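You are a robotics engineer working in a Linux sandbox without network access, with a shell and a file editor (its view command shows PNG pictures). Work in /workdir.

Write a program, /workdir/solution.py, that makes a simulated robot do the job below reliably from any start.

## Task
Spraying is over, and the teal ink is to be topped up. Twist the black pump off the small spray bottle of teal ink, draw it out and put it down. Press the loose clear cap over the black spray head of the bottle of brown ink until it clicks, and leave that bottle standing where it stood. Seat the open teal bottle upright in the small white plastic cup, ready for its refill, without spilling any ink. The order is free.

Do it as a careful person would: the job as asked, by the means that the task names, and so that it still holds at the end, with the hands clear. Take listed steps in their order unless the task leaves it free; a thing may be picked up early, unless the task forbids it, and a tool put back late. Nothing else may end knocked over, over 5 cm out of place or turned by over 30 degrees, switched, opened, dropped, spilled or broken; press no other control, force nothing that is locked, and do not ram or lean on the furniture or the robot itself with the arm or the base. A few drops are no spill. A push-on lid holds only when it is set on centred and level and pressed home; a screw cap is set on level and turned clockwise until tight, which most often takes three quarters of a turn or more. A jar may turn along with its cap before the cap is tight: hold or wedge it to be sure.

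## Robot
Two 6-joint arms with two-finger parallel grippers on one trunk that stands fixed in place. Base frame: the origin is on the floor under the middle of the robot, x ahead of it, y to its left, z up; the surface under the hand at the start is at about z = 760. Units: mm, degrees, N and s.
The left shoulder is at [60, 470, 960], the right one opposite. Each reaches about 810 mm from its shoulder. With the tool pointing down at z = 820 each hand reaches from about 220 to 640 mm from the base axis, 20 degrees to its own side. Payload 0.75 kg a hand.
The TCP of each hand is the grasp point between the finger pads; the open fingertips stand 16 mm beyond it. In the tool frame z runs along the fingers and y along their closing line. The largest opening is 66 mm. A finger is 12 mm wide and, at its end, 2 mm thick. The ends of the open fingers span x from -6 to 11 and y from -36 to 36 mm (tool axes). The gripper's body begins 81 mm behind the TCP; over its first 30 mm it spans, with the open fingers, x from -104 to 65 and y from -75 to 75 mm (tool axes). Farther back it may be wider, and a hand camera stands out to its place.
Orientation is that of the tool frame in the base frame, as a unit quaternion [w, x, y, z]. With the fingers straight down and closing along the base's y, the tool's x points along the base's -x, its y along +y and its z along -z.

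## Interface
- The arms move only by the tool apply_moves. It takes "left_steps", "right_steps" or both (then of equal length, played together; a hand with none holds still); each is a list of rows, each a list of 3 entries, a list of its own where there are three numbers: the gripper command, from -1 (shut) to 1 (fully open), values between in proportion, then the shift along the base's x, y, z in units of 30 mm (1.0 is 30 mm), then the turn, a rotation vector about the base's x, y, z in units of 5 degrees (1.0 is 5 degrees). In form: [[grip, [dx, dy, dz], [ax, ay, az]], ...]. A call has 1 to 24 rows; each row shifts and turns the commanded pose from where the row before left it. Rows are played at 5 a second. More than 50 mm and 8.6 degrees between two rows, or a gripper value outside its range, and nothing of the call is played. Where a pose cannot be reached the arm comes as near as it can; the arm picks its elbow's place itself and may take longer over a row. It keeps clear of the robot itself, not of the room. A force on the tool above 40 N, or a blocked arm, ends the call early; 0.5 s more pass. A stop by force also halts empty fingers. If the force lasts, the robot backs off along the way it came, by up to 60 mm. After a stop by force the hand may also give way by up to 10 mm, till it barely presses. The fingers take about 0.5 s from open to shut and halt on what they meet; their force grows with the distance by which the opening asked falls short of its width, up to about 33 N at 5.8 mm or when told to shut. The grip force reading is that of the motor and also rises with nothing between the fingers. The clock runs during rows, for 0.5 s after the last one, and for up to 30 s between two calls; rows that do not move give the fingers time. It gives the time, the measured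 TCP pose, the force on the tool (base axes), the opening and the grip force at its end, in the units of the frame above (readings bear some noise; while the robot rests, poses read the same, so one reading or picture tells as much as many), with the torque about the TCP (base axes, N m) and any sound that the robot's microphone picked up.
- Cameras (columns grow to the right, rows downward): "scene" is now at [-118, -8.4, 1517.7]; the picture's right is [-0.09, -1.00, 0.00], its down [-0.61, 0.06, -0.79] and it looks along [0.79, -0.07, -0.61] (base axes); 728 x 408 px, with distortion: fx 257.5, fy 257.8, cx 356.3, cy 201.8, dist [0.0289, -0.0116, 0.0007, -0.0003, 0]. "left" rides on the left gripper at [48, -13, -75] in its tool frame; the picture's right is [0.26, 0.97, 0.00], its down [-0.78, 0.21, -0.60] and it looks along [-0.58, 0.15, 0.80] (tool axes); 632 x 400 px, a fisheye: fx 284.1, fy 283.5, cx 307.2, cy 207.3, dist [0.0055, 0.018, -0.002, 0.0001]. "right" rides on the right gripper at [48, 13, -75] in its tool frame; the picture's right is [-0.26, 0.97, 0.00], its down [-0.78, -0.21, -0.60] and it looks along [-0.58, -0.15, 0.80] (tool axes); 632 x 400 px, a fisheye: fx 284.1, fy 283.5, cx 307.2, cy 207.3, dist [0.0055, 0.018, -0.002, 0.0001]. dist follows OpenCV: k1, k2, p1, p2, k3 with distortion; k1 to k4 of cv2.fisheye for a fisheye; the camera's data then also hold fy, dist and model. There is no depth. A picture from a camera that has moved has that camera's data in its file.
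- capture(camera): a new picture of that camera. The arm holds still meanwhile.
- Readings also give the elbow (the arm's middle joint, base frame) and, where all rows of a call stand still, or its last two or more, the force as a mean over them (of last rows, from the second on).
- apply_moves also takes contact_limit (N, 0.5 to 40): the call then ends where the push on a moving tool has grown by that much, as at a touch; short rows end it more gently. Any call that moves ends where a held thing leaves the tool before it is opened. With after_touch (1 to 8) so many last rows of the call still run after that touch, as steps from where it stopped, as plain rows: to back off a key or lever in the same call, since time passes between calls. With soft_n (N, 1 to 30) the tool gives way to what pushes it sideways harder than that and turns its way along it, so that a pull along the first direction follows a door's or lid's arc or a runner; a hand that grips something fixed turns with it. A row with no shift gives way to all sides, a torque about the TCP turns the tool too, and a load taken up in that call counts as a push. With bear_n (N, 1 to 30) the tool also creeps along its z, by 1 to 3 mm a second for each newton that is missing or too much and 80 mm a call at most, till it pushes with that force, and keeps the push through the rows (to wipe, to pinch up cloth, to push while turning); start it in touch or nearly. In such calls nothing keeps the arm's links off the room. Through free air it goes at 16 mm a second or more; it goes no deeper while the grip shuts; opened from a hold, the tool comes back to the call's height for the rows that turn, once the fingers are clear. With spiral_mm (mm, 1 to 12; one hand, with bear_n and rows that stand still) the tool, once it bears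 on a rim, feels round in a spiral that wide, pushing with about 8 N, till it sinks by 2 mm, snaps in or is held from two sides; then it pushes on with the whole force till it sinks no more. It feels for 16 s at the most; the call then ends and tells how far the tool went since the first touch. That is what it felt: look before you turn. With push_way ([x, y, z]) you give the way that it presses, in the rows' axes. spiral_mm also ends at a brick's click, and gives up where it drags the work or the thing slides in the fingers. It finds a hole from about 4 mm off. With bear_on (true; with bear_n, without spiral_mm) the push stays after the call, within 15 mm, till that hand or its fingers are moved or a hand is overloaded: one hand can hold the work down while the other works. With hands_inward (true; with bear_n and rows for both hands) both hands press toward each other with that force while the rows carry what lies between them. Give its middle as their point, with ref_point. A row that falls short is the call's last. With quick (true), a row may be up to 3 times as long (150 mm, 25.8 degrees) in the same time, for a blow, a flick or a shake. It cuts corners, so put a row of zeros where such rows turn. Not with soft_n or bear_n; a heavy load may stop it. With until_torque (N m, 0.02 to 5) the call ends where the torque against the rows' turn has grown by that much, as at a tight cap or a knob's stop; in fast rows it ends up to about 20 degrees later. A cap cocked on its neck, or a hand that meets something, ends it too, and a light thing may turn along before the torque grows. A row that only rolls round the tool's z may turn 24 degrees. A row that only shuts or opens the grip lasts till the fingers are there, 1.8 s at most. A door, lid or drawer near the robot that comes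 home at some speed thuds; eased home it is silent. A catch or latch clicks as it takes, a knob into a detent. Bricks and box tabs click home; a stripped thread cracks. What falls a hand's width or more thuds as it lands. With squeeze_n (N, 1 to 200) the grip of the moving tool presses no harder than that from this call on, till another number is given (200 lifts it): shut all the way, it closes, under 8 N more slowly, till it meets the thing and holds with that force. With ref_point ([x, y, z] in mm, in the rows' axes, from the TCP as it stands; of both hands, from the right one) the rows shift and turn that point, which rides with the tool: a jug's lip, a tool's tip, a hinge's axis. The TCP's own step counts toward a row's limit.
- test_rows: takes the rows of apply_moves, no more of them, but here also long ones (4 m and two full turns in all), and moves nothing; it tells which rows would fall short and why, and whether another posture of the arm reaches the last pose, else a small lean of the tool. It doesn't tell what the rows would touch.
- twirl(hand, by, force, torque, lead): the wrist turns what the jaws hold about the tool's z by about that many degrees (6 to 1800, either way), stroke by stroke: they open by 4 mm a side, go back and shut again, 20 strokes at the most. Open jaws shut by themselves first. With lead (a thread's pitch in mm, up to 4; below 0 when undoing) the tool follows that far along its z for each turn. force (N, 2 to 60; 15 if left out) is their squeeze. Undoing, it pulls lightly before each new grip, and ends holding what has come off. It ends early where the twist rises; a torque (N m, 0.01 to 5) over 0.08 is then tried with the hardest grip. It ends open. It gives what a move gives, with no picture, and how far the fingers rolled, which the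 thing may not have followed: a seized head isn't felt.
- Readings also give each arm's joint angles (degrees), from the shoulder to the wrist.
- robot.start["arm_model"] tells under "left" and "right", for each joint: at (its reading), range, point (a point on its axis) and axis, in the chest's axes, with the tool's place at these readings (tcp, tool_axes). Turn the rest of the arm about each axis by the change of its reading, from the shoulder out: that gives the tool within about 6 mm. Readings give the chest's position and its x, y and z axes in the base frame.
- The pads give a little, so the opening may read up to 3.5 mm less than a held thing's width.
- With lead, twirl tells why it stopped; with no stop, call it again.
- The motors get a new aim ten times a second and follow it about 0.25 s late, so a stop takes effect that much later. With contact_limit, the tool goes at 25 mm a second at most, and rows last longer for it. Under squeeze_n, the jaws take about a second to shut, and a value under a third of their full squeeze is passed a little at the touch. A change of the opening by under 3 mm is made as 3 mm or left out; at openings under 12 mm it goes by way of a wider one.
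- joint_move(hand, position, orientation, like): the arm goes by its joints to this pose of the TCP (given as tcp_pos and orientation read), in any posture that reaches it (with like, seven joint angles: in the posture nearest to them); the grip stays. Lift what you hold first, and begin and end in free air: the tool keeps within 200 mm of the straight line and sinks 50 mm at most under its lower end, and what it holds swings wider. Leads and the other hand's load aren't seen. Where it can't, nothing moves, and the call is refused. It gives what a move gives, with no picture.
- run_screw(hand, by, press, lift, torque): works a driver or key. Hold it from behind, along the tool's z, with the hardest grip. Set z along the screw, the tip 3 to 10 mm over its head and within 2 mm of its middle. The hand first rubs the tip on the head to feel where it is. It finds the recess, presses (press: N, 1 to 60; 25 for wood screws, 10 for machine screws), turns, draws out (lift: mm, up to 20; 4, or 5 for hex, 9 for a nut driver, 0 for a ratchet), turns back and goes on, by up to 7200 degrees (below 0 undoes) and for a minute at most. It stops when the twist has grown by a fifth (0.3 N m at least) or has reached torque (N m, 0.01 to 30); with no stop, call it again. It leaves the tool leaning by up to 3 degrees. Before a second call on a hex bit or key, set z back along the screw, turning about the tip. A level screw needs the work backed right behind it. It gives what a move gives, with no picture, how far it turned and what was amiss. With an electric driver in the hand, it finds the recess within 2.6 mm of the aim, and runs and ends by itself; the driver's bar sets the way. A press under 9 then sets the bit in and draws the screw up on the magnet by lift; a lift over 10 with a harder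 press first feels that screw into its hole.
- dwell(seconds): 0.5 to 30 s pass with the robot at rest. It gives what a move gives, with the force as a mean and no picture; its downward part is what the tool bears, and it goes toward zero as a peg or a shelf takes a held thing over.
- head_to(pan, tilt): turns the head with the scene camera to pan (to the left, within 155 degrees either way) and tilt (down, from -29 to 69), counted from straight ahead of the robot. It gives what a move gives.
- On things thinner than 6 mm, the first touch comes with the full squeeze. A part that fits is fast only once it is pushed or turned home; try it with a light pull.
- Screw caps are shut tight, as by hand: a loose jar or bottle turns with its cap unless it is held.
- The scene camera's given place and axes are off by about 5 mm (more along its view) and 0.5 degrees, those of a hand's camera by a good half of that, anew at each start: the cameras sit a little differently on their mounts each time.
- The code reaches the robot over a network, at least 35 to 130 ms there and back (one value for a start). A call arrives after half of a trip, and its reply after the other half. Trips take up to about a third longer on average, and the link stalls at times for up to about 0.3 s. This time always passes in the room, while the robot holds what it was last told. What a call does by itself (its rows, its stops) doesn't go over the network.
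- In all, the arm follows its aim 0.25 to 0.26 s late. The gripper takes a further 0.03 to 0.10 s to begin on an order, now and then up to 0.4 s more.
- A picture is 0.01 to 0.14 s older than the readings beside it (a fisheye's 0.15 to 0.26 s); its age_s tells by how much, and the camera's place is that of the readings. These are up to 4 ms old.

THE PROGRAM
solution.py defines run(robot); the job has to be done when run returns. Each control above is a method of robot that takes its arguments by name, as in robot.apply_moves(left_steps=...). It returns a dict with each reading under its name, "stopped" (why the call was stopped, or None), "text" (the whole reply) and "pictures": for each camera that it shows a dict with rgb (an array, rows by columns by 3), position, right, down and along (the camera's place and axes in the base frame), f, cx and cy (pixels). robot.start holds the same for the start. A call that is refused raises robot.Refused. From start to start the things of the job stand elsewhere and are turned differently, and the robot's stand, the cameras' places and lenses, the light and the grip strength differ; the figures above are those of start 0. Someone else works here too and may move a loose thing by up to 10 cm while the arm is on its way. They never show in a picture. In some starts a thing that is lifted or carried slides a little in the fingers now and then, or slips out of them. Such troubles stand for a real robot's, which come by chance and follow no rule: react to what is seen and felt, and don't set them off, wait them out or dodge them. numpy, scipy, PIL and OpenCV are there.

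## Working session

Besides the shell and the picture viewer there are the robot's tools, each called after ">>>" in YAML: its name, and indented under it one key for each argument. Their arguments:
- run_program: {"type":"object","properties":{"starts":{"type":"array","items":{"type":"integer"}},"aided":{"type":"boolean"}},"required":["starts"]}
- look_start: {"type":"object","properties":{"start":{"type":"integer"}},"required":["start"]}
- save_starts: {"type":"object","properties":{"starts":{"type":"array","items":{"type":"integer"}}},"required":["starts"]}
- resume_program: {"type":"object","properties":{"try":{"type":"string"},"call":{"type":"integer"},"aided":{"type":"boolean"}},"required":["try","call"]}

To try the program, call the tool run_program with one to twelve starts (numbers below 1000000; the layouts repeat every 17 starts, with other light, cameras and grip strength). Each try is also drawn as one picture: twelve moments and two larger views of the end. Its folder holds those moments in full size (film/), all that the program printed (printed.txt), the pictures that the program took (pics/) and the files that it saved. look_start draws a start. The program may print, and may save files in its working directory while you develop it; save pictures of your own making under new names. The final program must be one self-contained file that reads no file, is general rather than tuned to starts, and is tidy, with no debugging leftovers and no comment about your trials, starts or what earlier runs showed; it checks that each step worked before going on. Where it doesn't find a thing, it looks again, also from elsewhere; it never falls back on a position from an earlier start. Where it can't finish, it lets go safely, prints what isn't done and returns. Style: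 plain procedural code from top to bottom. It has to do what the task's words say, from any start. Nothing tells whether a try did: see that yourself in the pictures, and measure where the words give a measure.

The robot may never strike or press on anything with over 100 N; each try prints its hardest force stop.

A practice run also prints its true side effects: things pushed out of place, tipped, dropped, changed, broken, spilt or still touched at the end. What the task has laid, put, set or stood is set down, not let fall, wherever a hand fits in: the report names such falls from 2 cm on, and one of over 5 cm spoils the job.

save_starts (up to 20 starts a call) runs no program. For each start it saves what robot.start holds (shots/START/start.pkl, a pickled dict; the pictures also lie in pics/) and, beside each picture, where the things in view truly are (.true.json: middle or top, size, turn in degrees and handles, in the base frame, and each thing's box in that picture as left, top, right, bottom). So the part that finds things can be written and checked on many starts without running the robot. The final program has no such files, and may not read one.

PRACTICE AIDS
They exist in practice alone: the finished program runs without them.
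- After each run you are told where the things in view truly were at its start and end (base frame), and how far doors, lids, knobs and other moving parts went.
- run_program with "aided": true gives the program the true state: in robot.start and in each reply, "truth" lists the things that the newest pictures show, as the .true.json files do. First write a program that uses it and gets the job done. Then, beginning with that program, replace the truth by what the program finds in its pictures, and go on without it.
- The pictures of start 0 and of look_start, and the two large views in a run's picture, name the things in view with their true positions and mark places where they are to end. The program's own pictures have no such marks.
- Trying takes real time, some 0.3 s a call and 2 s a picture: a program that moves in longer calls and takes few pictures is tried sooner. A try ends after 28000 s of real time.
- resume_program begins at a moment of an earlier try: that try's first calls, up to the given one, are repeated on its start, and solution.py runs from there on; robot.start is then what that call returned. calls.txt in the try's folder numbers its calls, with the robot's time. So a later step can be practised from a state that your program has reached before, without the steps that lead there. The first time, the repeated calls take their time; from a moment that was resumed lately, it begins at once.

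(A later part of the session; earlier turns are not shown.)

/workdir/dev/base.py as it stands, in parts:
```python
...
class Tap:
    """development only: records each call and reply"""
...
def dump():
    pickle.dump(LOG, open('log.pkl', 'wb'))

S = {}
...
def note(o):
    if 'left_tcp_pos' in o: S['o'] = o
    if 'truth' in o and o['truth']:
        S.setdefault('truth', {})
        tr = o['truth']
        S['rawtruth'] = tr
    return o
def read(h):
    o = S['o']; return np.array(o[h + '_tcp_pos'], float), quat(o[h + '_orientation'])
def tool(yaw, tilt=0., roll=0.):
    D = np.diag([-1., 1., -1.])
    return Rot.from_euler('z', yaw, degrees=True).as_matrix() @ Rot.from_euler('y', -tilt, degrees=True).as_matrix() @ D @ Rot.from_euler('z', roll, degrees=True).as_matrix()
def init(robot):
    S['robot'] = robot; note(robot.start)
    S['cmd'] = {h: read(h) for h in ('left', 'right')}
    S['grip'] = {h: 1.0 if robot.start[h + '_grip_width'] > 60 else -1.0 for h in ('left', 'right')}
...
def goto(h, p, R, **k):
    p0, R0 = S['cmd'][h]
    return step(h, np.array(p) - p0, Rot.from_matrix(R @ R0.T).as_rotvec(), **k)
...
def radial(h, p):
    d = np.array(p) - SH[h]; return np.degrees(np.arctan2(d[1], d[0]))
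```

View /workdir/pics/z.png

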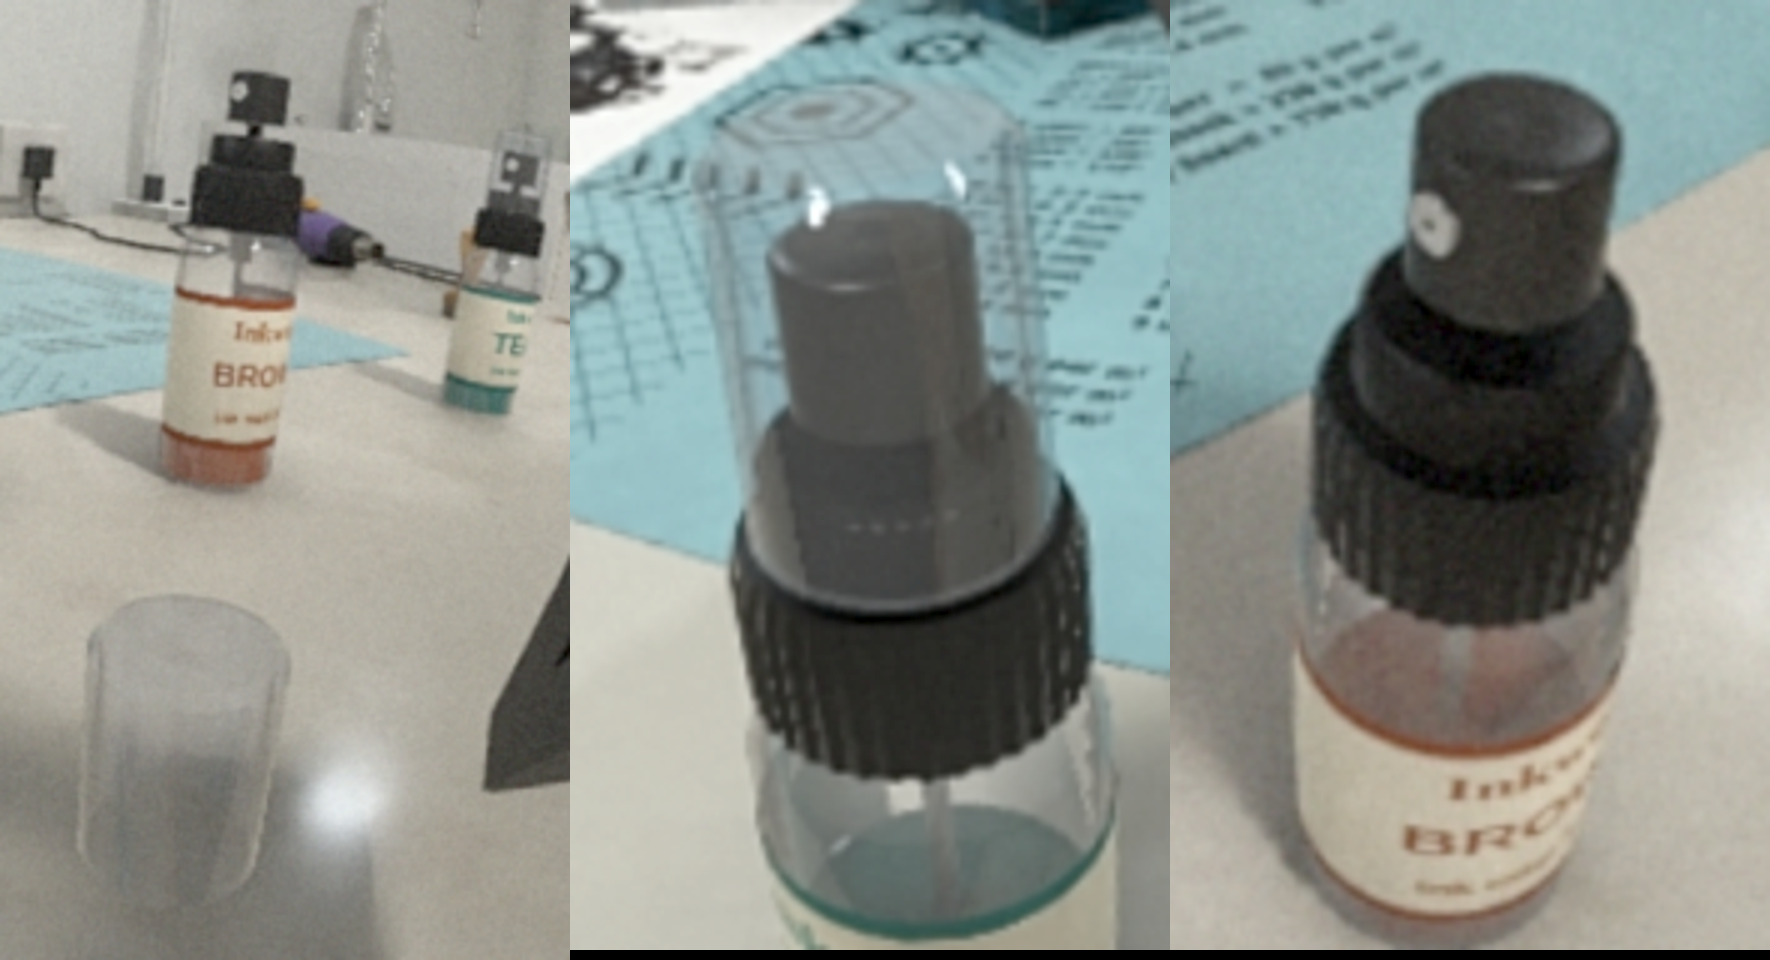

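```bash
cd /workdir; cat > dev/geo.py <<'EOF'
import numpy as np, cv2, pickle
from scipy.spatial.transform import Rotation as Rot
from scipy.optimize import least_squares
def quat(q): return Rot.from_quat([q[1], q[2], q[3], q[0]]).as_matrix()
def campose(pic):
    R=np.stack([pic['right'],pic['down'],pic['along']],1); u,_,v=np.linalg.svd(R)
    return np.array(pic['position'],float), u@v
def proj_c(pic,X):
    d=pic['dist']
    if pic['model']=='fisheye':
        r=np.hypot(X[...,0],X[...,1])+1e-9; t=np.arctan2(r,X[...,2]); t2=t*t
        s=t*(1+t2*(d[0]+t2*(d[1]+t2*(d[2]+t2*d[3]))))/r
        x,y=X[...,0]*s,X[...,1]*s
    else:
        z=np.maximum(X[...,2],1e-3); a,b=X[...,0]/z,X[...,1]/z; r2=np.minimum(a*a+b*b,4); k=1+r2*(d[0]+r2*(d[1]+r2*d[4]))
        x=a*k+2*d[2]*a*b+d[3]*(r2+2*a*a); y=b*k+d[2]*(r2+2*b*b)+2*d[3]*a*b
    return np.stack([pic['f']*x+pic['cx'],pic['fy']*y+pic['cy']],-1)
def proj(pic,X,pose=None):
    p,R=pose or campose(pic); return proj_c(pic,(np.asarray(X,float)-p)@R)
def rays(pic,uv):
    uv=np.asarray(uv,float); K=np.array([[pic['f'],0,pic['cx']],[0,pic['fy'],pic['cy']],[0,0,1]])
    if pic['model']=='fisheye':
        x=(uv[...,0]-pic['cx'])/pic['f']; y=(uv[...,1]-pic['cy'])/pic['fy']; r=np.hypot(x,y)+1e-9; t=r.copy(); d=pic['dist']
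        for _ in range(8):
            t2=t*t; t=r/(1+t2*(d[0]+t2*(d[1]+t2*(d[2]+t2*d[3]))))
        return np.stack([np.sin(t)*x/r,np.sin(t)*y/r,np.cos(t)],-1)
    n=cv2.undistortPoints(uv.reshape(-1,1,2),K,np.array(pic['dist'])).reshape(uv.shape)
    v=np.concatenate([n,np.ones(n.shape[:-1]+(1,))],-1); return v/np.linalg.norm(v,axis=-1,keepdims=True)
def loadpics(path):
    L=pickle.load(open(path,'rb')); out=[]; last=None
    for i,(n,k,o) in enumerate(L):
        if 'left_tcp_pos' in o: last=o
        for c,p in o.get('pictures',{}).items(): out.append(dict(i=i,cam=c,pic=p,o=last,truth=o.get('truth')))
    return out,L
def fk(m,q):
    R=np.eye(3); t=np.zeros(3); ax=[];pt=[]
    for j in (0,1,3,4,5,6):
        a=np.array(m['axis'][j]); a=a/np.linalg.norm(a); c=np.array(m['point'][j])
        ax.append(R@a); pt.append(R@c+t)
        Q=Rot.from_rotvec(a*np.radians(q[j]-m['at'][j])).as_matrix()
        t=R@(c-Q@c)+t; R=R@Q
    T=np.array(m['tool_axes']).T; u,_,v=np.linalg.svd(T)
    return R@np.array(m['tcp'])+t+[0,0,960], R@u@v, np.array(ax), np.array(pt)+[0,0,960]
EOF
cat > dev/ba.py <<'EOF'
import sys; sys.path.insert(0,'/workdir/dev')
from geo import *
from scipy.sparse import lil_matrix
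run=sys.argv[1]
V,L=loadpics(run+'/log.pkl')
X0,X1,Y0,Y1=400,900,-250,500; Z=761.
gx,gy=np.meshgrid(np.arange(X0,X1,1.),np.arange(Y0,Y1,1.),indexing='ij'); G=np.stack([gx,gy,np.full_like(gx,Z)],-1)
sift=cv2.SIFT_create(contrastThreshold=0.03)
def rect(v):
    uv=proj(v['pic'],G,v['pose']).astype(np.float32)
    g=cv2.cvtColor(v['pic']['rgb'],cv2.COLOR_RGB2GRAY)
    im=cv2.remap(g,uv[...,0],uv[...,1],cv2.INTER_CUBIC)
    dark=cv2.morphologyEx((g<60).astype(np.uint8),cv2.MORPH_OPEN,np.ones((9,9)))
    ok=1-cv2.dilate(dark,np.ones((9,9)))
    m=cv2.remap(ok,uv[...,0],uv[...,1],cv2.INTER_NEAREST)
    d=G-v['pose'][0]; m[-d[...,2]/np.linalg.norm(d,axis=-1)<0.25]=0
    return im,m
for v in V: v['pose']=campose(v['pic'])
for it in range(3):
    for v in V:
        im,m=rect(v); k,d=sift.detectAndCompute(im,m); v['d']=d; v['im']=im
        v['xy']=np.array([a.pt[::-1] for a in k]).reshape(-1,2)+[X0,Y0]
        v['ray']=(np.c_[v['xy'],np.full(len(k),Z)]-v['pose'][0])@v['pose'][1]; v['ray']/=np.linalg.norm(v['ray'],axis=1,keepdims=True)
    I=[];J=[];A=[];B=[]
    for i,a in enumerate(V):
        for j,b in enumerate(V[:i]):
            if len(a['xy'])<8 or len(b['xy'])<8: continue
            ms=[m for m,n in cv2.BFMatcher().knnMatch(a['d'],b['d'],k=2) if m.distance<.8*n.distance and np.linalg.norm(a['xy'][m.queryIdx]-b['xy'][m.trainIdx])<(90,15,5)[it]]
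            if len(ms)<10: continue
            qa=np.array([m.queryIdx for m in ms]);qb=np.array([m.trainIdx for m in ms])
            H,ok=cv2.findHomography(a['xy'][qa],b['xy'][qb],cv2.RANSAC,2.)
            if H is None or ok.sum()<10: continue
            ok=np.flatnonzero(ok); ok=np.random.permutation(ok)[:40]
            I+=[i]*len(ok);J+=[j]*len(ok);A.append(a['ray'][qa[ok]]);B.append(b['ray'][qb[ok]])
    I=np.array(I);J=np.array(J);A=np.vstack(A);B=np.vstack(B)
    P0=np.array([campose(v['pic'])[0] for v in V]);R0=np.array([campose(v['pic'])[1] for v in V])
    sc=np.array([v['cam']=='scene' for v in V])
    def poses(x):
        x=x.reshape(-1,6); return P0+x[:,:3], Rot.from_rotvec(np.radians(x[:,3:])).as_matrix()@R0
    def res(x):
        P,R=poses(x); out=[]
        for i,j,a,b in((I,J,A,B),(J,I,B,A)):
            d=np.einsum('nij,nj->ni',R[i],a); X=P[i]+d*((Z-P[i][:,2])/d[:,2])[:,None]
            c=np.einsum('nji,nj->ni',R[j],X-P[j]); c/=np.linalg.norm(c,axis=1,keepdims=True); out.append((c-b)*280)
        w=np.where(sc[:,None],[[1,1,1,5,5,5]],[[.02,.02,.02,.05,.05,.05]])
        return np.r_[np.hstack(out).ravel(),(x.reshape(-1,6)*w).ravel()]
    x0=np.zeros(6*len(V)) if it==0 else s.x
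    s=least_squares(res,x0,loss='soft_l1',f_scale=.7,max_nfev=25)
    P,R=poses(s.x); print(it,len(I),np.median(np.abs(s.fun)))
    for v,p,r in zip(V,P,R): v['pose']=(p,r)
for n,(v,x) in enumerate(zip(V,s.x.reshape(-1,6))):
    v['n']=int((I==n).sum()+(J==n).sum())
    print(v['i'],v['cam'],v['n'],np.round(x[:3],1),np.round(x[3:],2),v['o'].get(v['cam']+'_joint angles'))
pickle.dump([{k:v[k] for k in('i','cam','pose','n')} for v in V],open(run+'/ba.pkl','wb'))
EOF
time python3 dev/ba.py runs/002_start0
```

```text
0 6657 0.11082953339568213
1 6723 0.10888649999777178
2 6692 0.107327650738136
0 scene 107 [0.2 0.1 0.4] [ 0.07 -0.92  0.03] None
0 right 318 [-3.9  7.9 -4.6] [-2.05 -1.78  1.33] [50.2, 7.3, 0.0, 82.5, 0.1, 90.9, 50.0]
0 left 739 [ 0.4 13.   1.2] [ 2.    0.26 -3.29] [60.1, 13.7, 0.0, 71.3, 0.0, 95.7, 60.0]
6 scene 669 [-0.  -0.2 -0.2] [ 0.21 -0.84 -0.03] None
8 left 725 [-1.4 16.8  7.1] [ 1.51  0.84 -2.58] [37.9, 16.0, 0.0, 89.2, 0.9, 75.5, -0.4]
10 left 716 [-1.5  6.4 10.2] [ 1.59  1.09 -4.57] [32.3, 22.2, 0.0, 93.1, 1.0, 64.4, -1.1]
12 left 679 [ 1.9 10.8  7.5] [ 1.47  1.12 -3.79] [32.3, 24.9, 0.0, 95.1, 1.1, 59.7, -1.1]
14 left 630 [ 8.9 16.4 -2.9] [ 1.81  0.52 -2.62] [53.3, 25.2, 0.0, 89.5, 1.1, 65.9, -0.8]
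16 left 551 [3.7 9.5 7.5] [ 1.68  0.55 -3.93] [53.3, 29.5, 0.0, 91.7, 1.2, 58.9, -1.0]
18 left 0 [-0.  0. -0.] [-0.  0. -0.] [53.4, 23.1, 0.0, 118.7, 8.7, 10.3, -9.5]
20 left 0 [0. 0. 0.] [-0.  0.  0.] [53.4, 23.8, 0.0, 119.3, 13.3, 6.9, -13.9]
22 left 657 [ 3.8  8.2 -0.7] [ 2.34 -0.6  -3.55] [53.4, 9.1, 0.0, 114.1, 3.3, 28.9, -3.6]
24 left 725 [-2.2 15.3  0.6] [ 2.39 -0.82 -3.52] [52.4, 30.2, 0.0, 78.7, 1.7, 41.3, -1.7]
26 left 719 [3.  9.1 1.9] [ 2.49 -1.02 -3.37] [52.4, 32.6, 0.0, 79.6, 1.8, 37.6, -1.7]
28 left 681 [2.7 8.7 6.7] [ 2.37 -0.89 -3.5 ] [52.3, 34.6, 0.0, 81.0, 2.3, 34.4, -2.3]
30 left 694 [ 3.1  9.  -9.3] [ 2.41 -0.71 -3.41] [52.3, 30.8, 0.0, 73.7, 1.9, 48.2, -1.7]
33 right 759 [-5.7  2.  -0.1] [-2.35 -1.36  0.98] [41.1, 24.8, 0.0, 70.2, 0.7, 85.3, -0.1]
35 right 758 [-1.4  6.1 -2.3] [-2.3  -1.23  2.07] [41.3, 28.1, 0.0, 79.6, 0.7, 72.3, -0.2]
37 right 769 [-1.6  5.7  1.1] [-2.28 -1.15  2.27] [41.3, 31.0, 0.0, 82.8, 0.8, 66.1, -0.3]
39 right 565 [-2.2  8.  -3.2] [-2.19 -1.19  2.88] [41.3, 12.4, 0.0, 120.7, 20.4, 3.8, -20.7]
41 right 569 [-0.9  8.  -2.6] [-2.11 -1.02  2.96] [41.5, 12.3, 0.0, 121.5, 23.7, 2.6, -24.0]
42 scene 603 [-0.2  0.1 -0.2] [ 0.19 -0.85 -0.02] None
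56 right 751 [-1.   8.1 -9.3] [-2.69 -1.78  2.34] [41.4, 1.9, 0.0, 114.3, 2.5, 20.4, -2.5]
real	0m27.713s
user	0m43.901s
sys	0m2.050s
```

```bash
cd /workdir; cat >> dev/base.py <<'EOF'
def fk(h, q):
    m = S['robot'].start['arm_model'][h] if 'model' not in S else S['model'][h]
    R=np.eye(3); t=np.zeros(3); ax=[];pt=[]
    for k,j in enumerate((0,1,3,4,5,6)):
        a=np.array(m['axis'][j]); a=a/np.linalg.norm(a); c=np.array(m['point'][j])
        ax.append(R@a); pt.append(R@c+t)
        Q=Rot.from_rotvec(a*np.radians(q[k]-m['at'][j])).as_matrix()
        t=R@(c-Q@c)+t; R=R@Q
    T=np.array(m['tool_axes']).T; u,_,v=np.linalg.svd(T)
    return R@np.array(m['tcp'])+t+[0,0,960], R@u@v, np.array(ax), np.array(pt)+[0,0,960]
def joints(h): return np.delete(np.array(S['o'][h+'_joint angles'],float),2)
def ik(h,p,R,q):
    q=np.array(q,float)
    for _ in range(60):
        p0,R0,ax,pt=fk(h,q); e=np.r_[p-p0,200*Rot.from_matrix(R@R0.T).as_rotvec()]
        if np.linalg.norm(e)<.01: break
        J=np.vstack([np.cross(ax,p0-pt).T,200*ax.T]); dq=np.degrees(np.linalg.solve(J.T@J+4*np.eye(6),J.T@e)); q+=dq*min(1,15/np.abs(dq).max())
    return q,np.linalg.norm(e)
def gotoq(h,q,**k):
    p,R,_,_=fk(h,q); return goto(h,p,R,**k)
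def wait(s): return note(S['robot'].dwell(seconds=s))
EOF
cat > dev/e2.py <<'EOF'
def run(robot):
    robot = Tap(robot); init(robot)
    np.set_printoptions(precision=2,suppress=True,linewidth=200)
    try:
        goto('right', [330,-330,1050], tool(20)); goto('left', [330,330,1050], tool(-20))
        note(robot.head_to(pan=0, tilt=45)); robot.capture(camera='scene')
        for h,sg in (('left',1),('right',-1)):
            p=np.array([470,sg*170.,960]); goto(h,p,tool(radial(h,p),10)); wait(1.5)
            q0,_=ik(h,*S['cmd'][h],joints(h))
            def e(q): return ik(h,*read(h),joints(h))[0]-q
            for j in range(6):
                for d in (4,-4,0):
                    q=q0.copy(); q[j]+=d; gotoq(h,q); a=[e(q)[j]]
                    for s in (.5,.5,1.5): wait(s); a.append(e(q)[j])
                    print(h,j,d,np.array(a),e(q),S['o'][h+'_contact_force']); robot.capture(camera=h)
            for p,t,dy,ro in (([400,100,950],0,0,0),([400,100,950],0,0,50),([400,100,950],0,0,-50),([400,0,1000],25,0,0),([400,0,1080],25,0,0),([500,250,1080],0,0,0),([500,250,950],0,0,0),([560,200,950],20,30,0),([560,200,950],20,-30,0),([450,250,1000],-15,0,0),([450,50,930],20,20,0)):
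                p=np.array(p,float)*[1,sg,1]; goto(h,p,tool(radial(h,p)+dy,t,ro)); wait(1.5); q,_=ik(h,*S['cmd'][h],joints(h)); print(h,p,q,e(q)); robot.capture(camera=h)
            goto(h, [330,330*sg,1050], tool(-20*sg))
    finally:
        dump()
EOF
cat dev/base.py dev/e2.py > solution.py
```

```text
(no output)
```

>>> run_program:
  starts: [0,8]
  aided: true

```text
start 0: the program ran to its end; ended at 298 s after 256 calls; force stops 0; side effects: none; picture: runs/003_start0/film.png
truly, at the start (base frame, mm): teal ink mister middle [420.0, -150.0, 797.0], turned -90.0 degrees; brown ink mister pump collar middle [420.0, 0.0, 806.0], turned -90.0 degrees; mixing cup top [433.0, 231.0, 764.0], turned 154.0 degrees; teal ink mister spray head middle [420.0, -150.0, 859.0], slid to -0.0 (shut 0.0, open 5.0); teal ink mister clear overcap middle [420.0, -150.0, 856.0], turned -90.0 degrees; teal ink mister pump collar middle [420.0, -150.0, 806.0], turned -90.0 degrees; brown ink mister spray head middle [420.0, 0.0, 859.0], slid to -0.0 (shut 0.0, open 5.0); brown ink mister clear overcap middle [330.0, 100.0, 775.0], turned -90.0 degrees; brown ink mister middle [420.0, 0.0, 797.0], turned -90.0 degrees; mixing cup middle [433.0, 231.0, 788.0], turned 154.0 degrees; felt wax dauber middle [550.0, -380.0, 793.0], turned -90.0 degrees
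truly, at the end (base frame, mm): teal ink mister middle [420.0, -150.0, 797.0], turned -90.0 degrees; brown ink mister pump collar middle [420.0, 0.0, 806.0], turned -90.0 degrees; mixing cup top [433.0, 231.0, 764.0], turned 154.0 degrees; teal ink mister spray head middle [420.0, -150.0, 859.0], slid to -0.0 (shut 0.0, open 5.0); teal ink mister clear overcap middle [420.0, -150.0, 856.0], turned -90.0 degrees; teal ink mister pump collar middle [420.0, -150.0, 806.0], turned -90.0 degrees; mixing cup middle [433.0, 231.0, 788.0], turned 154.0 degrees; felt wax dauber middle [550.0, -380.0, 793.0], turned -90.0 degrees; brown ink mister clear overcap middle [330.0, 100.0, 775.0], turned -90.0 degrees; paper violet middle [558.0, 442.0, 789.0], turned -90.0 degrees; brown ink mister spray head middle [420.0, 0.0, 859.0], slid to -0.0 (shut 0.0, open 5.0); paper violet middle [616.0, 428.0, 789.0], turned -90.0 degrees; trinket dish middle [593.0, 471.0, 782.0], turned -90.0 degrees; pressed sisal pad middle [593.0, 471.0, 774.0], turned -90.0 degrees; brown ink mister middle [420.0, 0.0, 797.0], turned -90.0 degrees; paper violet middle [639.0, 476.0, 789.0], turned -90.0 degrees
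truly, parts that move: teal ink mister spray head slides from 0 (shut) to 5 (open) mm: -0 at the start, -0 to -0 on the way, -0 at the end; brown ink mister spray head slides from 0 (shut) to 5 (open) mm: -0 at the start, -0 to -0 on the way, -0 at the end
 [-0.6  -0.59 -0.6  -0.51] [-0.4  -0.51  0.41  0.93  0.17 -0.65] [-3.8, -4.6, 2.2]
right 1 -4 [1.67 1.64 1.65 1.56] [-0.43  1.56  0.32  1.07  0.23 -0.56] [6.5, 3.6, -4.0]
right 1 0 [-0.47 -0.46 -0.43 -0.41] [-0.34 -0.41  0.28  0.96  0.2  -0.54] [-5.0, -4.0, 1.6]
right 2 4 [-0.05  0.15  0.21  0.12] [-0.33 -0.28  0.12  1.04  0.2  -0.73] [1.7, 2.1, 3.7]
right 2 -4 [0.64 0.39 0.4  0.27] [-0.36 -0.13  0.27  1.07  0.41 -0.76] [-13.2, -9.6, -3.3]
right 2 0 [-0.14 -0.03  0.04  0.2 ] [-0.26 -0.12  0.2   0.92  0.25 -0.55] [2.2, 0.4, 2.7]
right 3 4 [0.56 0.79 0.79 0.8 ] [-0.29 -0.07  0.36  0.8   0.05 -0.66] [3.9, 3.5, 3.2]
right 3 -4 [1.6  1.45 1.45 1.45] [-0.35 -0.05  0.34  1.45  0.02 -0.73] [-4.5, -3.7, 0.2]
right 3 0 [0.71 0.83 0.82 0.86] [-0.33  0.    0.34  0.86  0.13 -0.72] [0.0, -0.2, 1.0]
right 4 4 [-0.35 -0.27 -0.34 -0.33] [-0.33 -0.04  0.47  0.8  -0.33 -0.72] [1.8, 1.2, 0.3]
right 4 -4 [0.64 0.53 0.55 0.38] [-0.3   0.03  0.42  0.93  0.38 -0.74] [-1.3, -0.9, 0.7]
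right 4 0 [-0.04  0.09  0.09  0.12] [-0.32  0.07  0.25  0.98  0.12 -0.75] [-5.0, -4.1, -1.6]
right 5 4 [-0.65 -0.65 -0.65 -0.64] [-0.31  0.07  0.29  0.89  0.08 -0.64] [-2.2, -1.6, -0.1]
right 5 -4 [-0.4  -0.6  -0.62 -0.62] [-0.31  0.12  0.19  0.96  0.25 -0.62] [-2.7, -2.3, -2.1]
right 5 0 [-0.88 -0.88 -0.92 -0.93] [-0.37  0.16  0.28  1.07  0.22 -0.93] [2.8, 2.6, 2.3]
right [ 400. -100.  950.] [47.42 30.84 66.31 -0.   82.9  -0.04] [-0.43 -0.8   1.26  0.77 -0.41 -0.4 ]
right [ 400. -100.  950.] [47.41 30.84 66.31  0.03 82.89 49.95] [-0.03 -0.58  0.86  0.08 -0.37 -0.56]
right [ 400. -100.  950.] [ 47.43  30.82  66.33  -0.04  82.88 -50.02] [-0.41  0.45 -0.91  1.11  1.87 -0.24]
right [ 400.   -0. 1000.] [54.12 28.64 63.98 -0.01 62.43 -0.04] [-0.45  1.77  0.24  1.36  0.61 -1.2 ]
right [ 400.   -0. 1080.] [54.12 30.88 44.82 -0.01 79.36 -0.04] [-0.5   0.33 -0.55  1.26  0.76 -0.88]
right [ 500. -250. 1080.] [ 26.57  31.5   40.02  -0.   108.53  -0.04] [-0.21  0.06 -0.35  0.91  0.44 -0.07]
right [ 500. -250.  950.] [26.57 28.5  70.22 -0.   81.33 -0.04] [-0.3   0.94  0.24  0.95  0.37 -0.6 ]
right [ 560. -200.  950.] [ 24.54  32.95  65.02  12.03  65.73 -37.25] [-0.37  0.12 -0.38  0.87  1.79 -0.4 ]
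right [ 560. -200.  950.] [ 32.2   32.96  65.01 -12.03  65.73  37.18] [-0.4  -0.7   1.42  0.84 -0.79 -0.97]
right [ 450. -250. 1000.] [ 29.43  29.51  60.27   0.   105.27  -0.04] [-0.44  1.59  0.01  0.98  0.37  0.19]
right [450. -50. 930.] [ 44.5   33.56  67.85   8.68  60.35 -25.75] [-0.47 -0.3   0.17  1.03  1.1  -0.61]

start 8: the program ran to its end; ended at 321 s after 256 calls; force stops 0; side effects: none; picture: runs/003_start8/film.png
truly, at the start (base frame, mm): teal ink mister middle [420.0, -150.0, 797.0], turned -90.0 degrees; brown ink mister pump collar middle [420.0, 0.0, 806.0], turned -90.0 degrees; mixing cup top [399.0, 216.0, 764.0], turned 68.0 degrees; teal ink mister spray head middle [420.0, -150.0, 859.0], slid to -0.0 (shut 0.0, open 5.0); teal ink mister clear overcap middle [420.0, -150.0, 856.0], turned -90.0 degrees; brown ink mister spray head middle [420.0, 0.0, 859.0], slid to -0.0 (shut 0.0, open 5.0); teal ink mister pump collar middle [420.0, -150.0, 806.0], turned -90.0 degrees; brown ink mister clear overcap middle [330.0, 100.0, 775.0], turned -90.0 degrees; brown ink mister middle [420.0, 0.0, 797.0], turned -90.0 degrees; mixing cup middle [399.0, 216.0, 788.0], turned 68.0 degrees
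truly, at the end (base frame, mm): teal ink mister middle [420.0, -150.0, 797.0], turned -90.0 degrees; brown ink mister pump collar middle [420.0, 0.0, 806.0], turned -90.0 degrees; mixing cup top [399.0, 216.0, 764.0], turned 68.0 degrees; teal ink mister spray head middle [420.0, -150.0, 859.0], slid to -0.0 (shut 0.0, open 5.0); teal ink mister clear overcap middle [420.0, -150.0, 856.0], turned -90.0 degrees; teal ink mister pump collar middle [420.0, -150.0, 806.0], turned -90.0 degrees; mixing cup middle [399.0, 216.0, 788.0], turned 68.0 degrees; felt wax dauber middle [550.0, -380.0, 793.0], turned -90.0 degrees; brown ink mister clear overcap middle [330.0, 100.0, 775.0], turned -90.0 degrees; paper violet middle [558.0, 442.0, 789.0], turned -90.0 degrees; paper violet middle [556.0, 498.0, 789.0], turned -90.0 degrees; brown ink mister spray head middle [420.0, 0.0, 859.0], slid to -0.0 (shut 0.0, open 5.0); paper violet middle [615.0, 428.0, 789.0], turned -90.0 degrees; trinket dish middle [593.0, 472.0, 782.0], turned -90.0 degrees; pressed sisal pad middle [593.0, 472.0, 774.0], turned -90.0 degrees; brown ink mister middle [420.0, 0.0, 797.0], turned -90.0 degrees
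truly, parts that move: teal ink mister spray head slides from 0 (shut) to 5 (open) mm: -0 at the start, -0 to -0 on the way, -0 at the end; brown ink mister spray head slides from 0 (shut) to 5 (open) mm: -0 at the start, -0 to -0 on the way, -0 at the end
ght 1 4 [-0.99 -0.93 -0.95 -0.86] [-0.51 -0.86  0.46  1.13  0.29 -0.82] [-0.7, 0.5, 4.1]
right 1 -4 [1.79 1.55 1.49 1.44] [-0.52  1.44  0.45  1.16  0.33 -0.93] [5.5, 4.4, -4.2]
right 1 0 [-0.58 -0.56 -0.58 -0.55] [-0.53 -0.55  0.43  1.15  0.27 -0.78] [-6.1, -3.7, 1.4]
right 2 4 [-0.69 -0.61 -0.59 -0.44] [-0.55 -0.37 -0.44  1.07  0.48 -0.95] [0.2, 0.3, 2.5]
right 2 -4 [0.4  0.04 0.19 0.15] [-0.52 -0.21  0.15  1.18  0.45 -0.87] [-4.5, -2.5, 1.5]
right 2 0 [-0.28 -0.28 -0.17  0.05] [-0.57 -0.24  0.05  1.17  0.35 -0.93] [3.3, 2.9, 4.1]
right 3 4 [0.64 0.83 0.83 0.82] [-0.5  -0.18  0.1   0.82  0.43 -0.84] [-0.8, -0.4, 1.5]
right 3 -4 [1.5  1.27 1.28 1.28] [-0.54 -0.1   0.09  1.28  0.38 -1.14] [0.3, -0.1, 1.1]
right 3 0 [1.03 1.15 1.15 1.15] [-0.57 -0.1   0.12  1.15  0.38 -1.18] [-4.5, -3.2, -1.0]
right 4 4 [-0.02  0.32  0.29  0.27] [-0.51 -0.04  0.07  1.    0.27 -0.94] [-2.3, -1.1, -0.8]
right 4 -4 [1.01 0.93 0.94 0.99] [-0.53  0.06 -0.11  1.01  0.99 -0.99] [-3.2, -2.3, 0.9]
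right 4 0 [0.19 0.25 0.23 0.32] [-0.52  0.02  0.1   1.02  0.32 -1.1 ] [0.7, 1.0, -0.4]
right 5 4 [-0.96 -0.84 -0.85 -0.88] [-0.52  0.01  0.29  1.04  0.1  -0.88] [4.4, 4.3, 3.5]
right 5 -4 [-0.8  -1.01 -1.01 -0.96] [-0.52  0.08  0.18  1.07  0.54 -0.96] [0.7, 1.2, 0.3]
right 5 0 [-1.11 -0.98 -0.98 -0.99] [-0.53  0.02  0.3   1.12  0.45 -0.99] [-2.0, -0.5, 0.2]
right [ 400. -100.  950.] [47.42 30.85 66.28 -0.   82.91 -0.04] [-0.62 -0.66  0.83  1.02  0.15 -0.61]
right [ 400. -100.  950.] [47.41 30.84 66.3   0.03 82.88 49.94] [-0.24 -0.6   1.1   0.25 -0.44 -0.33]
right [ 400. -100.  950.] [ 47.44  30.84  66.3   -0.04  82.88 -50.02] [-0.51  0.19 -0.66  1.12  1.76 -0.18]
right [ 400.   -0. 1000.] [54.12 28.66 63.93 -0.01 62.44 -0.04] [-0.62  1.72  0.59  1.39  0.73 -1.49]
right [ 400.   -0. 1080.] [54.12 30.9  44.76 -0.01 79.37 -0.04] [-0.64  0.08 -0.13  1.35  0.52 -0.65]
right [ 500. -250. 1080.] [ 26.57  31.51  40.    -0.   108.52  -0.04] [-0.48 -0.24 -0.16  1.26  0.47  0.14]
right [ 500. -250.  950.] [26.57 28.52 70.19 -0.   81.33 -0.04] [-0.52  0.76 -0.14  1.24  0.63 -0.51]
right [ 560. -200.  950.] [ 24.54  32.97  64.97  12.02  65.74 -37.25] [-0.46  0.13 -0.52  0.77  2.04 -0.58]
right [ 560. -200.  950.] [ 32.2   32.98  64.97 -12.03  65.74  37.17] [-0.41 -0.6   1.23  0.61 -0.55 -0.7 ]
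right [ 450. -250. 1000.] [ 29.43  29.51  60.26  -0.   105.27  -0.04] [-0.55  1.67 -0.04  0.86  0.7  -0.29]
right [450. -50. 930.] [ 44.5   33.58  67.8    8.68  60.36 -25.75] [-0.45 -0.08 -0.36  0.91  1.66 -0.57]
```

```bash
cd /workdir; head -29 runs/003_start0/printed.txt | cut -c1-150; python3 - <<'EOF'
import re
s=open('/workdir/dev/ba.py').read()
s=s.replace("for j,b in enumerate(V[:i]):\n","for j,b in enumerate(V[:i]):\n            if len(V)>25 and b['cam']!='scene' and (i*7+j*3)%6: continue\n")
s=s.replace("[:40]","[:25]")
s=s.replace("    s=least_squares(res,x0,loss='soft_l1',f_scale=.7,max_nfev=25)",
"""    Sp=lil_matrix((len(I)*6+len(x0),len(x0)),dtype=int)
    for r in range(6):
        for c in range(6):
            Sp[np.arange(len(I))*6+r,I*6+c]=1; Sp[np.arange(len(I))*6+r,J*6+c]=1
    Sp[len(I)*6+np.arange(len(x0)),np.arange(len(x0))]=1
    from scipy.optimize._numdiff import approx_derivative, group_columns
    Sp=Sp.tocsr(); gr=group_columns(Sp); x=x0.copy()
    for k in range(10):
        r=res(x); Jm=approx_derivative(res,x,method='2-point',abs_step=1e-4,sparsity=(Sp,gr)); w=1/np.sqrt(1+(r/.5)**2); w[-len(x0):]=1
        Jw=Jm.multiply(w[:,None]).tocsr(); x=x-np.linalg.solve((Jm.T@Jw).toarray(),Jw.T@r)
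    class s: pass
    s.x=x; s.fun=res(x)""")
open('/workdir/dev/ba.py','w').write(s)
EOF
time python3 dev/ba.py runs/003_start0 | cut -c1-130; python3 dev/ba.py runs/003_start8 >/dev/null
```

```text
left 0 4 [-0.62 -0.54 -0.52 -0.5 ] [-0.5  -0.64  0.73  1.13  0.27 -0.74] [-1.9, 1.4, 0.8]
left 0 -4 [-0.2  -0.29 -0.31 -0.34] [-0.34 -0.64  0.53  1.16  0.4  -0.95] [-13.8, 7.5, -2.2]
left 0 0 [-0.57 -0.55 -0.54 -0.53] [-0.53 -0.38  0.15  0.99  0.66 -0.73] [-10.3, 8.2, -1.8]
left 1 4 [-0.75 -0.75 -0.76 -0.78] [-0.49 -0.78  0.49  0.87  0.14 -0.84] [-2.2, 1.3, 3.3]
left 1 -4 [1.75 1.67 1.7  1.57] [-0.52  1.57  0.09  1.29  0.63 -0.84] [2.2, -2.5, -5.8]
left 1 0 [-0.82 -0.63 -0.64 -0.63] [-0.49 -0.63  0.13  0.96  0.47 -0.79] [-4.1, 4.1, 1.0]
left 2 4 [-0.47 -0.12 -0.13 -0.07] [-0.48 -0.51 -0.07  1.13  0.47 -0.79] [1.9, -1.2, 2.8]
left 2 -4 [0.99 0.58 0.51 0.36] [-0.47 -0.44  0.36  1.08  0.62 -0.77] [-10.9, 8.2, -3.9]
left 2 0 [-0.09  0.05  0.11  0.21] [-0.43 -0.41  0.21  1.06  0.5  -0.76] [3.5, -2.2, 4.1]
left 3 4 [0.66 0.82 0.82 0.82] [-0.42 -0.36  0.2   0.82  0.51 -0.9 ] [-3.5, 2.2, 0.5]
left 3 -4 [1.47 1.25 1.25 1.25] [-0.43 -0.32  0.16  1.25  0.53 -0.88] [-2.3, 2.4, 1.0]
left 3 0 [0.7  1.09 1.12 1.13] [-0.47 -0.32  0.36  1.13  0.36 -1.07] [2.3, -2.2, 3.6]
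left 4 4 [0.24 0.39 0.37 0.36] [-0.41 -0.34  0.37  1.03  0.36 -0.84] [-3.1, 1.3, -0.2]
left 4 -4 [0.91 0.94 0.83 0.87] [-0.44 -0.22  0.22  1.23  0.87 -0.96] [-3.6, 2.4, 0.8]
left 4 0 [0.43 0.39 0.34 0.29] [-0.45 -0.26  0.34  1.23  0.29 -0.94] [0.3, -0.4, 0.3]
left 5 4 [-1.53 -1.05 -0.99 -1.  ] [-0.44 -0.21  0.41  0.97  0.35 -1.  ] [-1.8, 2.0, 0.5]
left 5 -4 [-0.63 -0.64 -0.64 -0.64] [-0.44 -0.23  0.44  0.98  0.35 -0.64] [-2.1, 1.7, -1.4]
left 5 0 [-1.46 -1.29 -1.33 -1.34] [-0.48 -0.19  0.44  1.26  0.49 -1.34] [2.1, -2.1, 2.3]
left [400. 100. 950.] [47.41 30.83 66.33  0.   82.88 -0.05] [-0.48 -0.69  0.82  0.91  0.23 -0.56]
left [400. 100. 950.] [ 47.42  30.82  66.34  -0.03  82.86 -50.04] [-0.49  0.19 -0.7   1.23  1.93 -0.25]
left [400. 100. 950.] [47.41 30.82 66.35  0.04 82.86 49.94] [-0.13  0.18  1.31  0.21 -0.7  -0.45]
left [ 400.    0. 1000.] [54.11 28.63 63.99  0.   62.41 -0.05] [-0.6   1.16  0.97  1.31  0.39 -1.07]
left [ 400.    0. 1080.] [54.11 30.85 44.87  0.   79.32 -0.05] [-0.48 -0.34  0.41  1.27  0.19 -0.92]
left [ 500.  250. 1080.] [ 26.56  31.45  40.11   0.   108.47  -0.05] [-0.37  0.36 -0.9   1.08  0.89 -0.28]
left [500. 250. 950.] [26.56 28.49 70.24  0.   81.31 -0.05] [-0.42  1.02  0.26  1.11  0.47 -0.74]
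left [560. 200. 950.] [ 32.2   32.95  65.03 -12.03  65.71  37.17] [-0.37 -0.96  1.44  0.92 -0.02 -0.82]
left [560. 200. 950.] [ 24.53  32.96  65.02  12.03  65.71 -37.27] [-0.39 -0.3   0.38  1.01  1.03 -0.73]
left [ 450.  250. 1000.] [ 29.42  29.48  60.31   0.   105.24  -0.05] [-0.54  1.33  0.85  0.84 -0.31 -0.41]
left [450.  50. 930.] [49.74 33.56 67.86 -8.69 60.33 25.67] [-0.32 -1.09  1.15  0.9  -0.09 -0.87]
0 8922 0.10166849489264385
1 8943 0.10372565058610062
2 8704 0.10089930710648842
0 scene 192 [-0.2 -0.1  0.9] [ 0.15 -0.48 -0.07] None
0 right 184 [-11.4   8.5  -8.7] [-2.09 -1.85  1.41] [50.2, 7.3, 0.0, 82.5, 0.1, 90.9, 50.0]
0 left 268 [-6.4 12.9 -1.2] [ 1.85  0.36 -3.34] [60.1, 13.7, 0.0, 71.3, 0.0, 95.7, 60.0]
4 scene 1331 [ 0.4 -0.1 -0.7] [ 0.15 -0.46  0.01] None
11 left 287 [-6.   8.3 -2.2] [ 1.96  0.41 -3.5 ] [39.7, 23.7, 0.0, 76.3, 1.1, 70.4, -0.7]
16 left 250 [-6.6  8.3 -2.3] [ 1.92  0.72 -3.52] [31.9, 23.7, 0.0, 76.1, 1.1, 70.5, -1.0]
21 left 300 [-6.6  8.3 -2.4] [ 1.94  0.54 -3.47] [35.6, 24.0, 0.0, 75.8, 1.1, 70.6, -0.9]
26 left 260 [-6.4  8.6 -1.4] [ 1.77  0.76 -3.64] [35.7, 27.7, 0.0, 75.9, 0.9, 70.4, -0.8]
31 left 260 [-6.6  8.3 -2.7] [ 2.06  0.52 -3.41] [35.7, 22.0, 0.0, 75.6, 1.2, 70.8, -0.8]
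36 left 293 [-6.3  8.8 -2. ] [ 1.92  0.63 -3.53] [35.7, 23.8, 0.0, 75.7, 0.9, 70.5, -0.8]
41 left 260 [-6.6  8.  -2. ] [ 1.81  0.71 -3.55] [35.7, 23.8, 0.0, 79.6, 1.1, 70.6, -0.8]
46 left 225 [-6.4  8.8 -2.5] [ 2.08  0.46 -3.41] [35.8, 23.9, 0.0, 72.1, 1.1, 70.6, -0.8]
51 left 360 [-6.6  8.2 -2. ] [ 1.95  0.59 -3.49] [35.8, 23.9, 0.0, 75.8, 1.1, 70.6, -0.8]
56 left 236 [-6.3  8.7 -2.7] [ 1.77  0.47 -3.67] [35.8, 24.0, 0.0, 75.8, 4.8, 70.6, -0.9]
61 left 225 [-6.6  7.7 -1.9] [ 2.12  0.68 -3.29] [35.8, 24.0, 0.0, 75.9, -2.8, 70.5, -0.9]
66 left 352 [-6.3  8.6 -2.3] [ 1.93  0.58 -3.53] [35.7, 24.0, 0.0, 76.0, 1.1, 70.5, -1.0]
71 left 238 [-6.9  8.1 -2.3] [ 1.77  0.67 -3.5 ] [35.8, 24.1, 0.0, 76.0, 1.1, 74.5, -1.0]
76 left 200 [-6.6  8.3 -2.7] [ 2.07  0.43 -3.53] [35.7, 24.1, 0.0, 75.9, 1.3, 66.9, -1.1]
81 left 400 [-6.6  8.5 -2.3] [ 1.94  0.54 -3.48] [35.7, 24.1, 0.0, 75.9, 1.3, 70.4, -1.1]
86 left 200 [-6.5  9.1 -2.5] [ 1.91  0.6  -3.59] [35.7, 24.1, 0.0, 76.0, 1.0, 70.4, 3.0]
91 left 200 [-6.5  7.8 -2.5] [ 1.93  0.52 -3.49] [35.7, 24.2, 0.0, 76.0, 1.0, 70.5, -4.7]
96 left 404 [-6.3  8.6 -2.2] [ 1.87  0.62 -3.55] [35.7, 24.2, 0.0, 76.1, 1.2, 70.5, -1.4]
99 left 206 [-5.5  8.7 -1.6] [ 1.6   0.58 -3.53] [46.9, 30.1, 0.0, 67.1, 0.9, 83.1, -0.7]
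102 left 175 [-5.1  7.7 -0.5] [ 1.2   0.83 -3.74] [46.9, 31.1, 0.0, 65.5, 1.2, 84.9, -50.2]
105 left 463 [-7.6 11.  -1.8] [ 1.78  0.8  -3.54] [47.3, 31.0, 0.0, 67.6, 0.3, 82.2, 49.4]
108 left 175 [-5.2  9.6 -2.4] [ 2.22 -0.6  -3.34] [53.6, 29.8, 0.0, 64.9, 1.2, 62.8, -1.1]
111 left 186 [-5.9 10.3 -3.6] [ 2.27 -0.86 -2.92] [53.6, 30.6, 0.0, 45.1, 1.2, 79.7, -1.0]
114 left 436 [-8.6  8.7 -2.5] [ 1.35  1.13 -3.13] [26.2, 31.7, 0.0, 39.4, 1.1, 109.3, -0.3]
117 left 175 [-7.1  8.2 -0.9] [ 1.31  1.37 -3.53] [26.2, 29.5, 0.0, 70.5, 1.1, 81.8, -0.8]
120 left 150 [-7.8  9.1 -1.9] [ 2.68  1.19 -2.93] [31.8, 31.9, 0.0, 66.5, -11.0, 65.6, 36.3]
123 left 500 [-7.2  5.4 -2.8] [ 1.68  0.24 -3.69] [24.2, 32.7, 0.0, 65.4, 13.1, 66.8, -37.9]
126 left 150 [-6.3  9.6 -0.9] [ 0.55  1.7  -3.44] [28.9, 30.8, 0.0, 61.2, 0.8, 105.0, -0.5]
129 left 150 [-5.7  9.7 -2.2] [ 2.63 -0.06 -3.1 ] [49.4, 32.5, 0.0, 69.0, -7.8, 60.3, 24.8]
137 right 500 [-9.6  8.2 -5.2] [-2.45 -1.24  1.81] [39.8, 24.0, 0.0, 76.0, 0.8, 70.3, -0.7]
142 right 137 [-9.7  8.3 -5.1] [-2.59 -1.03  1.83] [32.0, 24.1, 0.0, 76.0, 0.8, 70.3, -0.7]
147 right 125 [-9.9  8.4 -5.2] [-2.56 -1.16  1.82] [35.7, 24.1, 0.0, 76.0, 0.9, 70.1, -0.7]
152 right 550 [-9.7  7.4 -5. ] [-2.46 -1.05  2.01] [35.8, 27.8, 0.0, 76.1, 0.9, 70.2, -0.7]
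157 right 125 [-9.1  8.5 -5. ] [-2.55 -1.07  1.76] [35.7, 21.9, 0.0, 76.0, 1.1, 70.3, -0.7]
162 right 125 [-9.4  7.9 -5.5] [-2.51 -1.11  1.86] [35.8, 23.9, 0.0, 75.9, 1.0, 70.2, -0.7]
167 right 550 [-9.6  7.8 -4.9] [-2.46 -1.04  1.96] [35.9, 24.0, 0.0, 79.8, 1.0, 70.2, -0.7]
172 right 125 [-9.9  8.5 -5.4] [-2.59 -1.25  1.72] [35.9, 24.2, 0.0, 71.9, 1.0, 70.4, -0.6]
177 right 100 [-9.1  7.6 -4.9] [-2.47 -1.03  1.84] [35.9, 24.3, 0.0, 75.8, 0.9, 70.4, -0.7]
182 right 600 [-10.    8.1  -6. ] [-2.47 -1.21  1.88] [35.9, 24.3, 0.0, 76.0, 4.8, 70.2, -0.7]
187 right 99 [-9.8  8.2 -4.4] [-2.58 -1.1   1.79] [35.8, 24.3, 0.0, 75.9, -2.6, 70.2, -0.8]
192 right 100 [-9.5  8.1 -5.7] [-2.5  -1.15  1.89] [35.8, 24.4, 0.0, 75.9, 0.9, 70.2, -0.8]
197 right 600 [-9.9  8.  -4.9] [-2.5  -1.04  1.8 ] [35.9, 24.4, 0.0, 76.0, 0.8, 73.8, -0.8]
202 right 100 [-9.6  8.1 -5.3] [-2.56 -1.16  1.92] [35.9, 24.4, 0.0, 76.0, 1.0, 66.5, -0.8]
207 right 75 [-9.1  7.8 -5.8] [-2.45 -1.13  1.91] [35.8, 24.4, 0.0, 75.9, 1.0, 70.1, -0.8]
212 right 646 [-9.9  7.9 -5.3] [-2.51 -1.13  1.86] [35.9, 24.5, 0.0, 75.9, 0.8, 70.2, 3.4]
217 right 75 [-9.   8.  -5.1] [-2.49 -1.06  1.87] [35.8, 24.5, 0.0, 75.9, 1.0, 70.3, -4.7]
222 right 75 [-9.4  8.1 -5.5] [-2.51 -1.13  1.89] [35.8, 24.5, 0.0, 76.0, 1.1, 70.3, -0.9]
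225 right 650 [-9.5  8.1 -5.8] [-2.3  -1.35  1.7 ] [47.0, 30.0, 0.0, 67.6, 0.8, 82.5, -0.5]
228 right 50 [-11.3   6.4  -8.6] [-2.03 -1.64  1.74] [47.4, 30.3, 0.0, 67.1, 0.1, 82.6, 49.5]
231 right 25 [-10.8  10.4  -3.3] [-2.63 -1.5   1.63] [47.0, 31.3, 0.0, 65.4, 1.1, 84.7, -50.3]
234 right 700 [-10.1   9.2  -6.4] [-2.32 -1.88  1.72] [53.7, 30.4, 0.0, 64.2, 1.4, 63.1, -1.3]
237 right 67 [-7.8 11.  -3.2] [-2.31 -1.33  0.86] [53.6, 31.1, 0.0, 44.4, 1.3, 80.0, -0.9]
240 right 25 [-11.1   9.2  -5.9] [-2.32 -0.81  0.79] [26.3, 31.6, 0.0, 39.6, 1.0, 109.0, -0.1]
243 right 664 [-10.4   7.2  -4.6] [-2.5  -0.68  1.76] [26.3, 29.5, 0.0, 70.4, 0.9, 81.7, -0.6]
246 right 50 [-9.9  9.4 -4.5] [-2.78 -0.84  1.75] [24.2, 33.1, 0.0, 64.6, 12.9, 67.6, -37.6]
249 right 15 [-7.9  6.3 -7. ] [-2.14 -0.65  1.87] [31.8, 32.3, 0.0, 66.4, -11.2, 65.0, 36.1]
252 right 739 [-10.9   8.4  -4.6] [-2.37 -0.64  1.36] [29.0, 31.1, 0.0, 60.2, 0.9, 105.7, 0.1]
255 right 25 [-8.9  8.5 -7.2] [-2.28 -1.51  2.06] [44.0, 33.3, 0.0, 67.9, 9.8, 61.6, -26.4]
real	0m57.847s
user	1m32.052s
sys	0m2.015s
```

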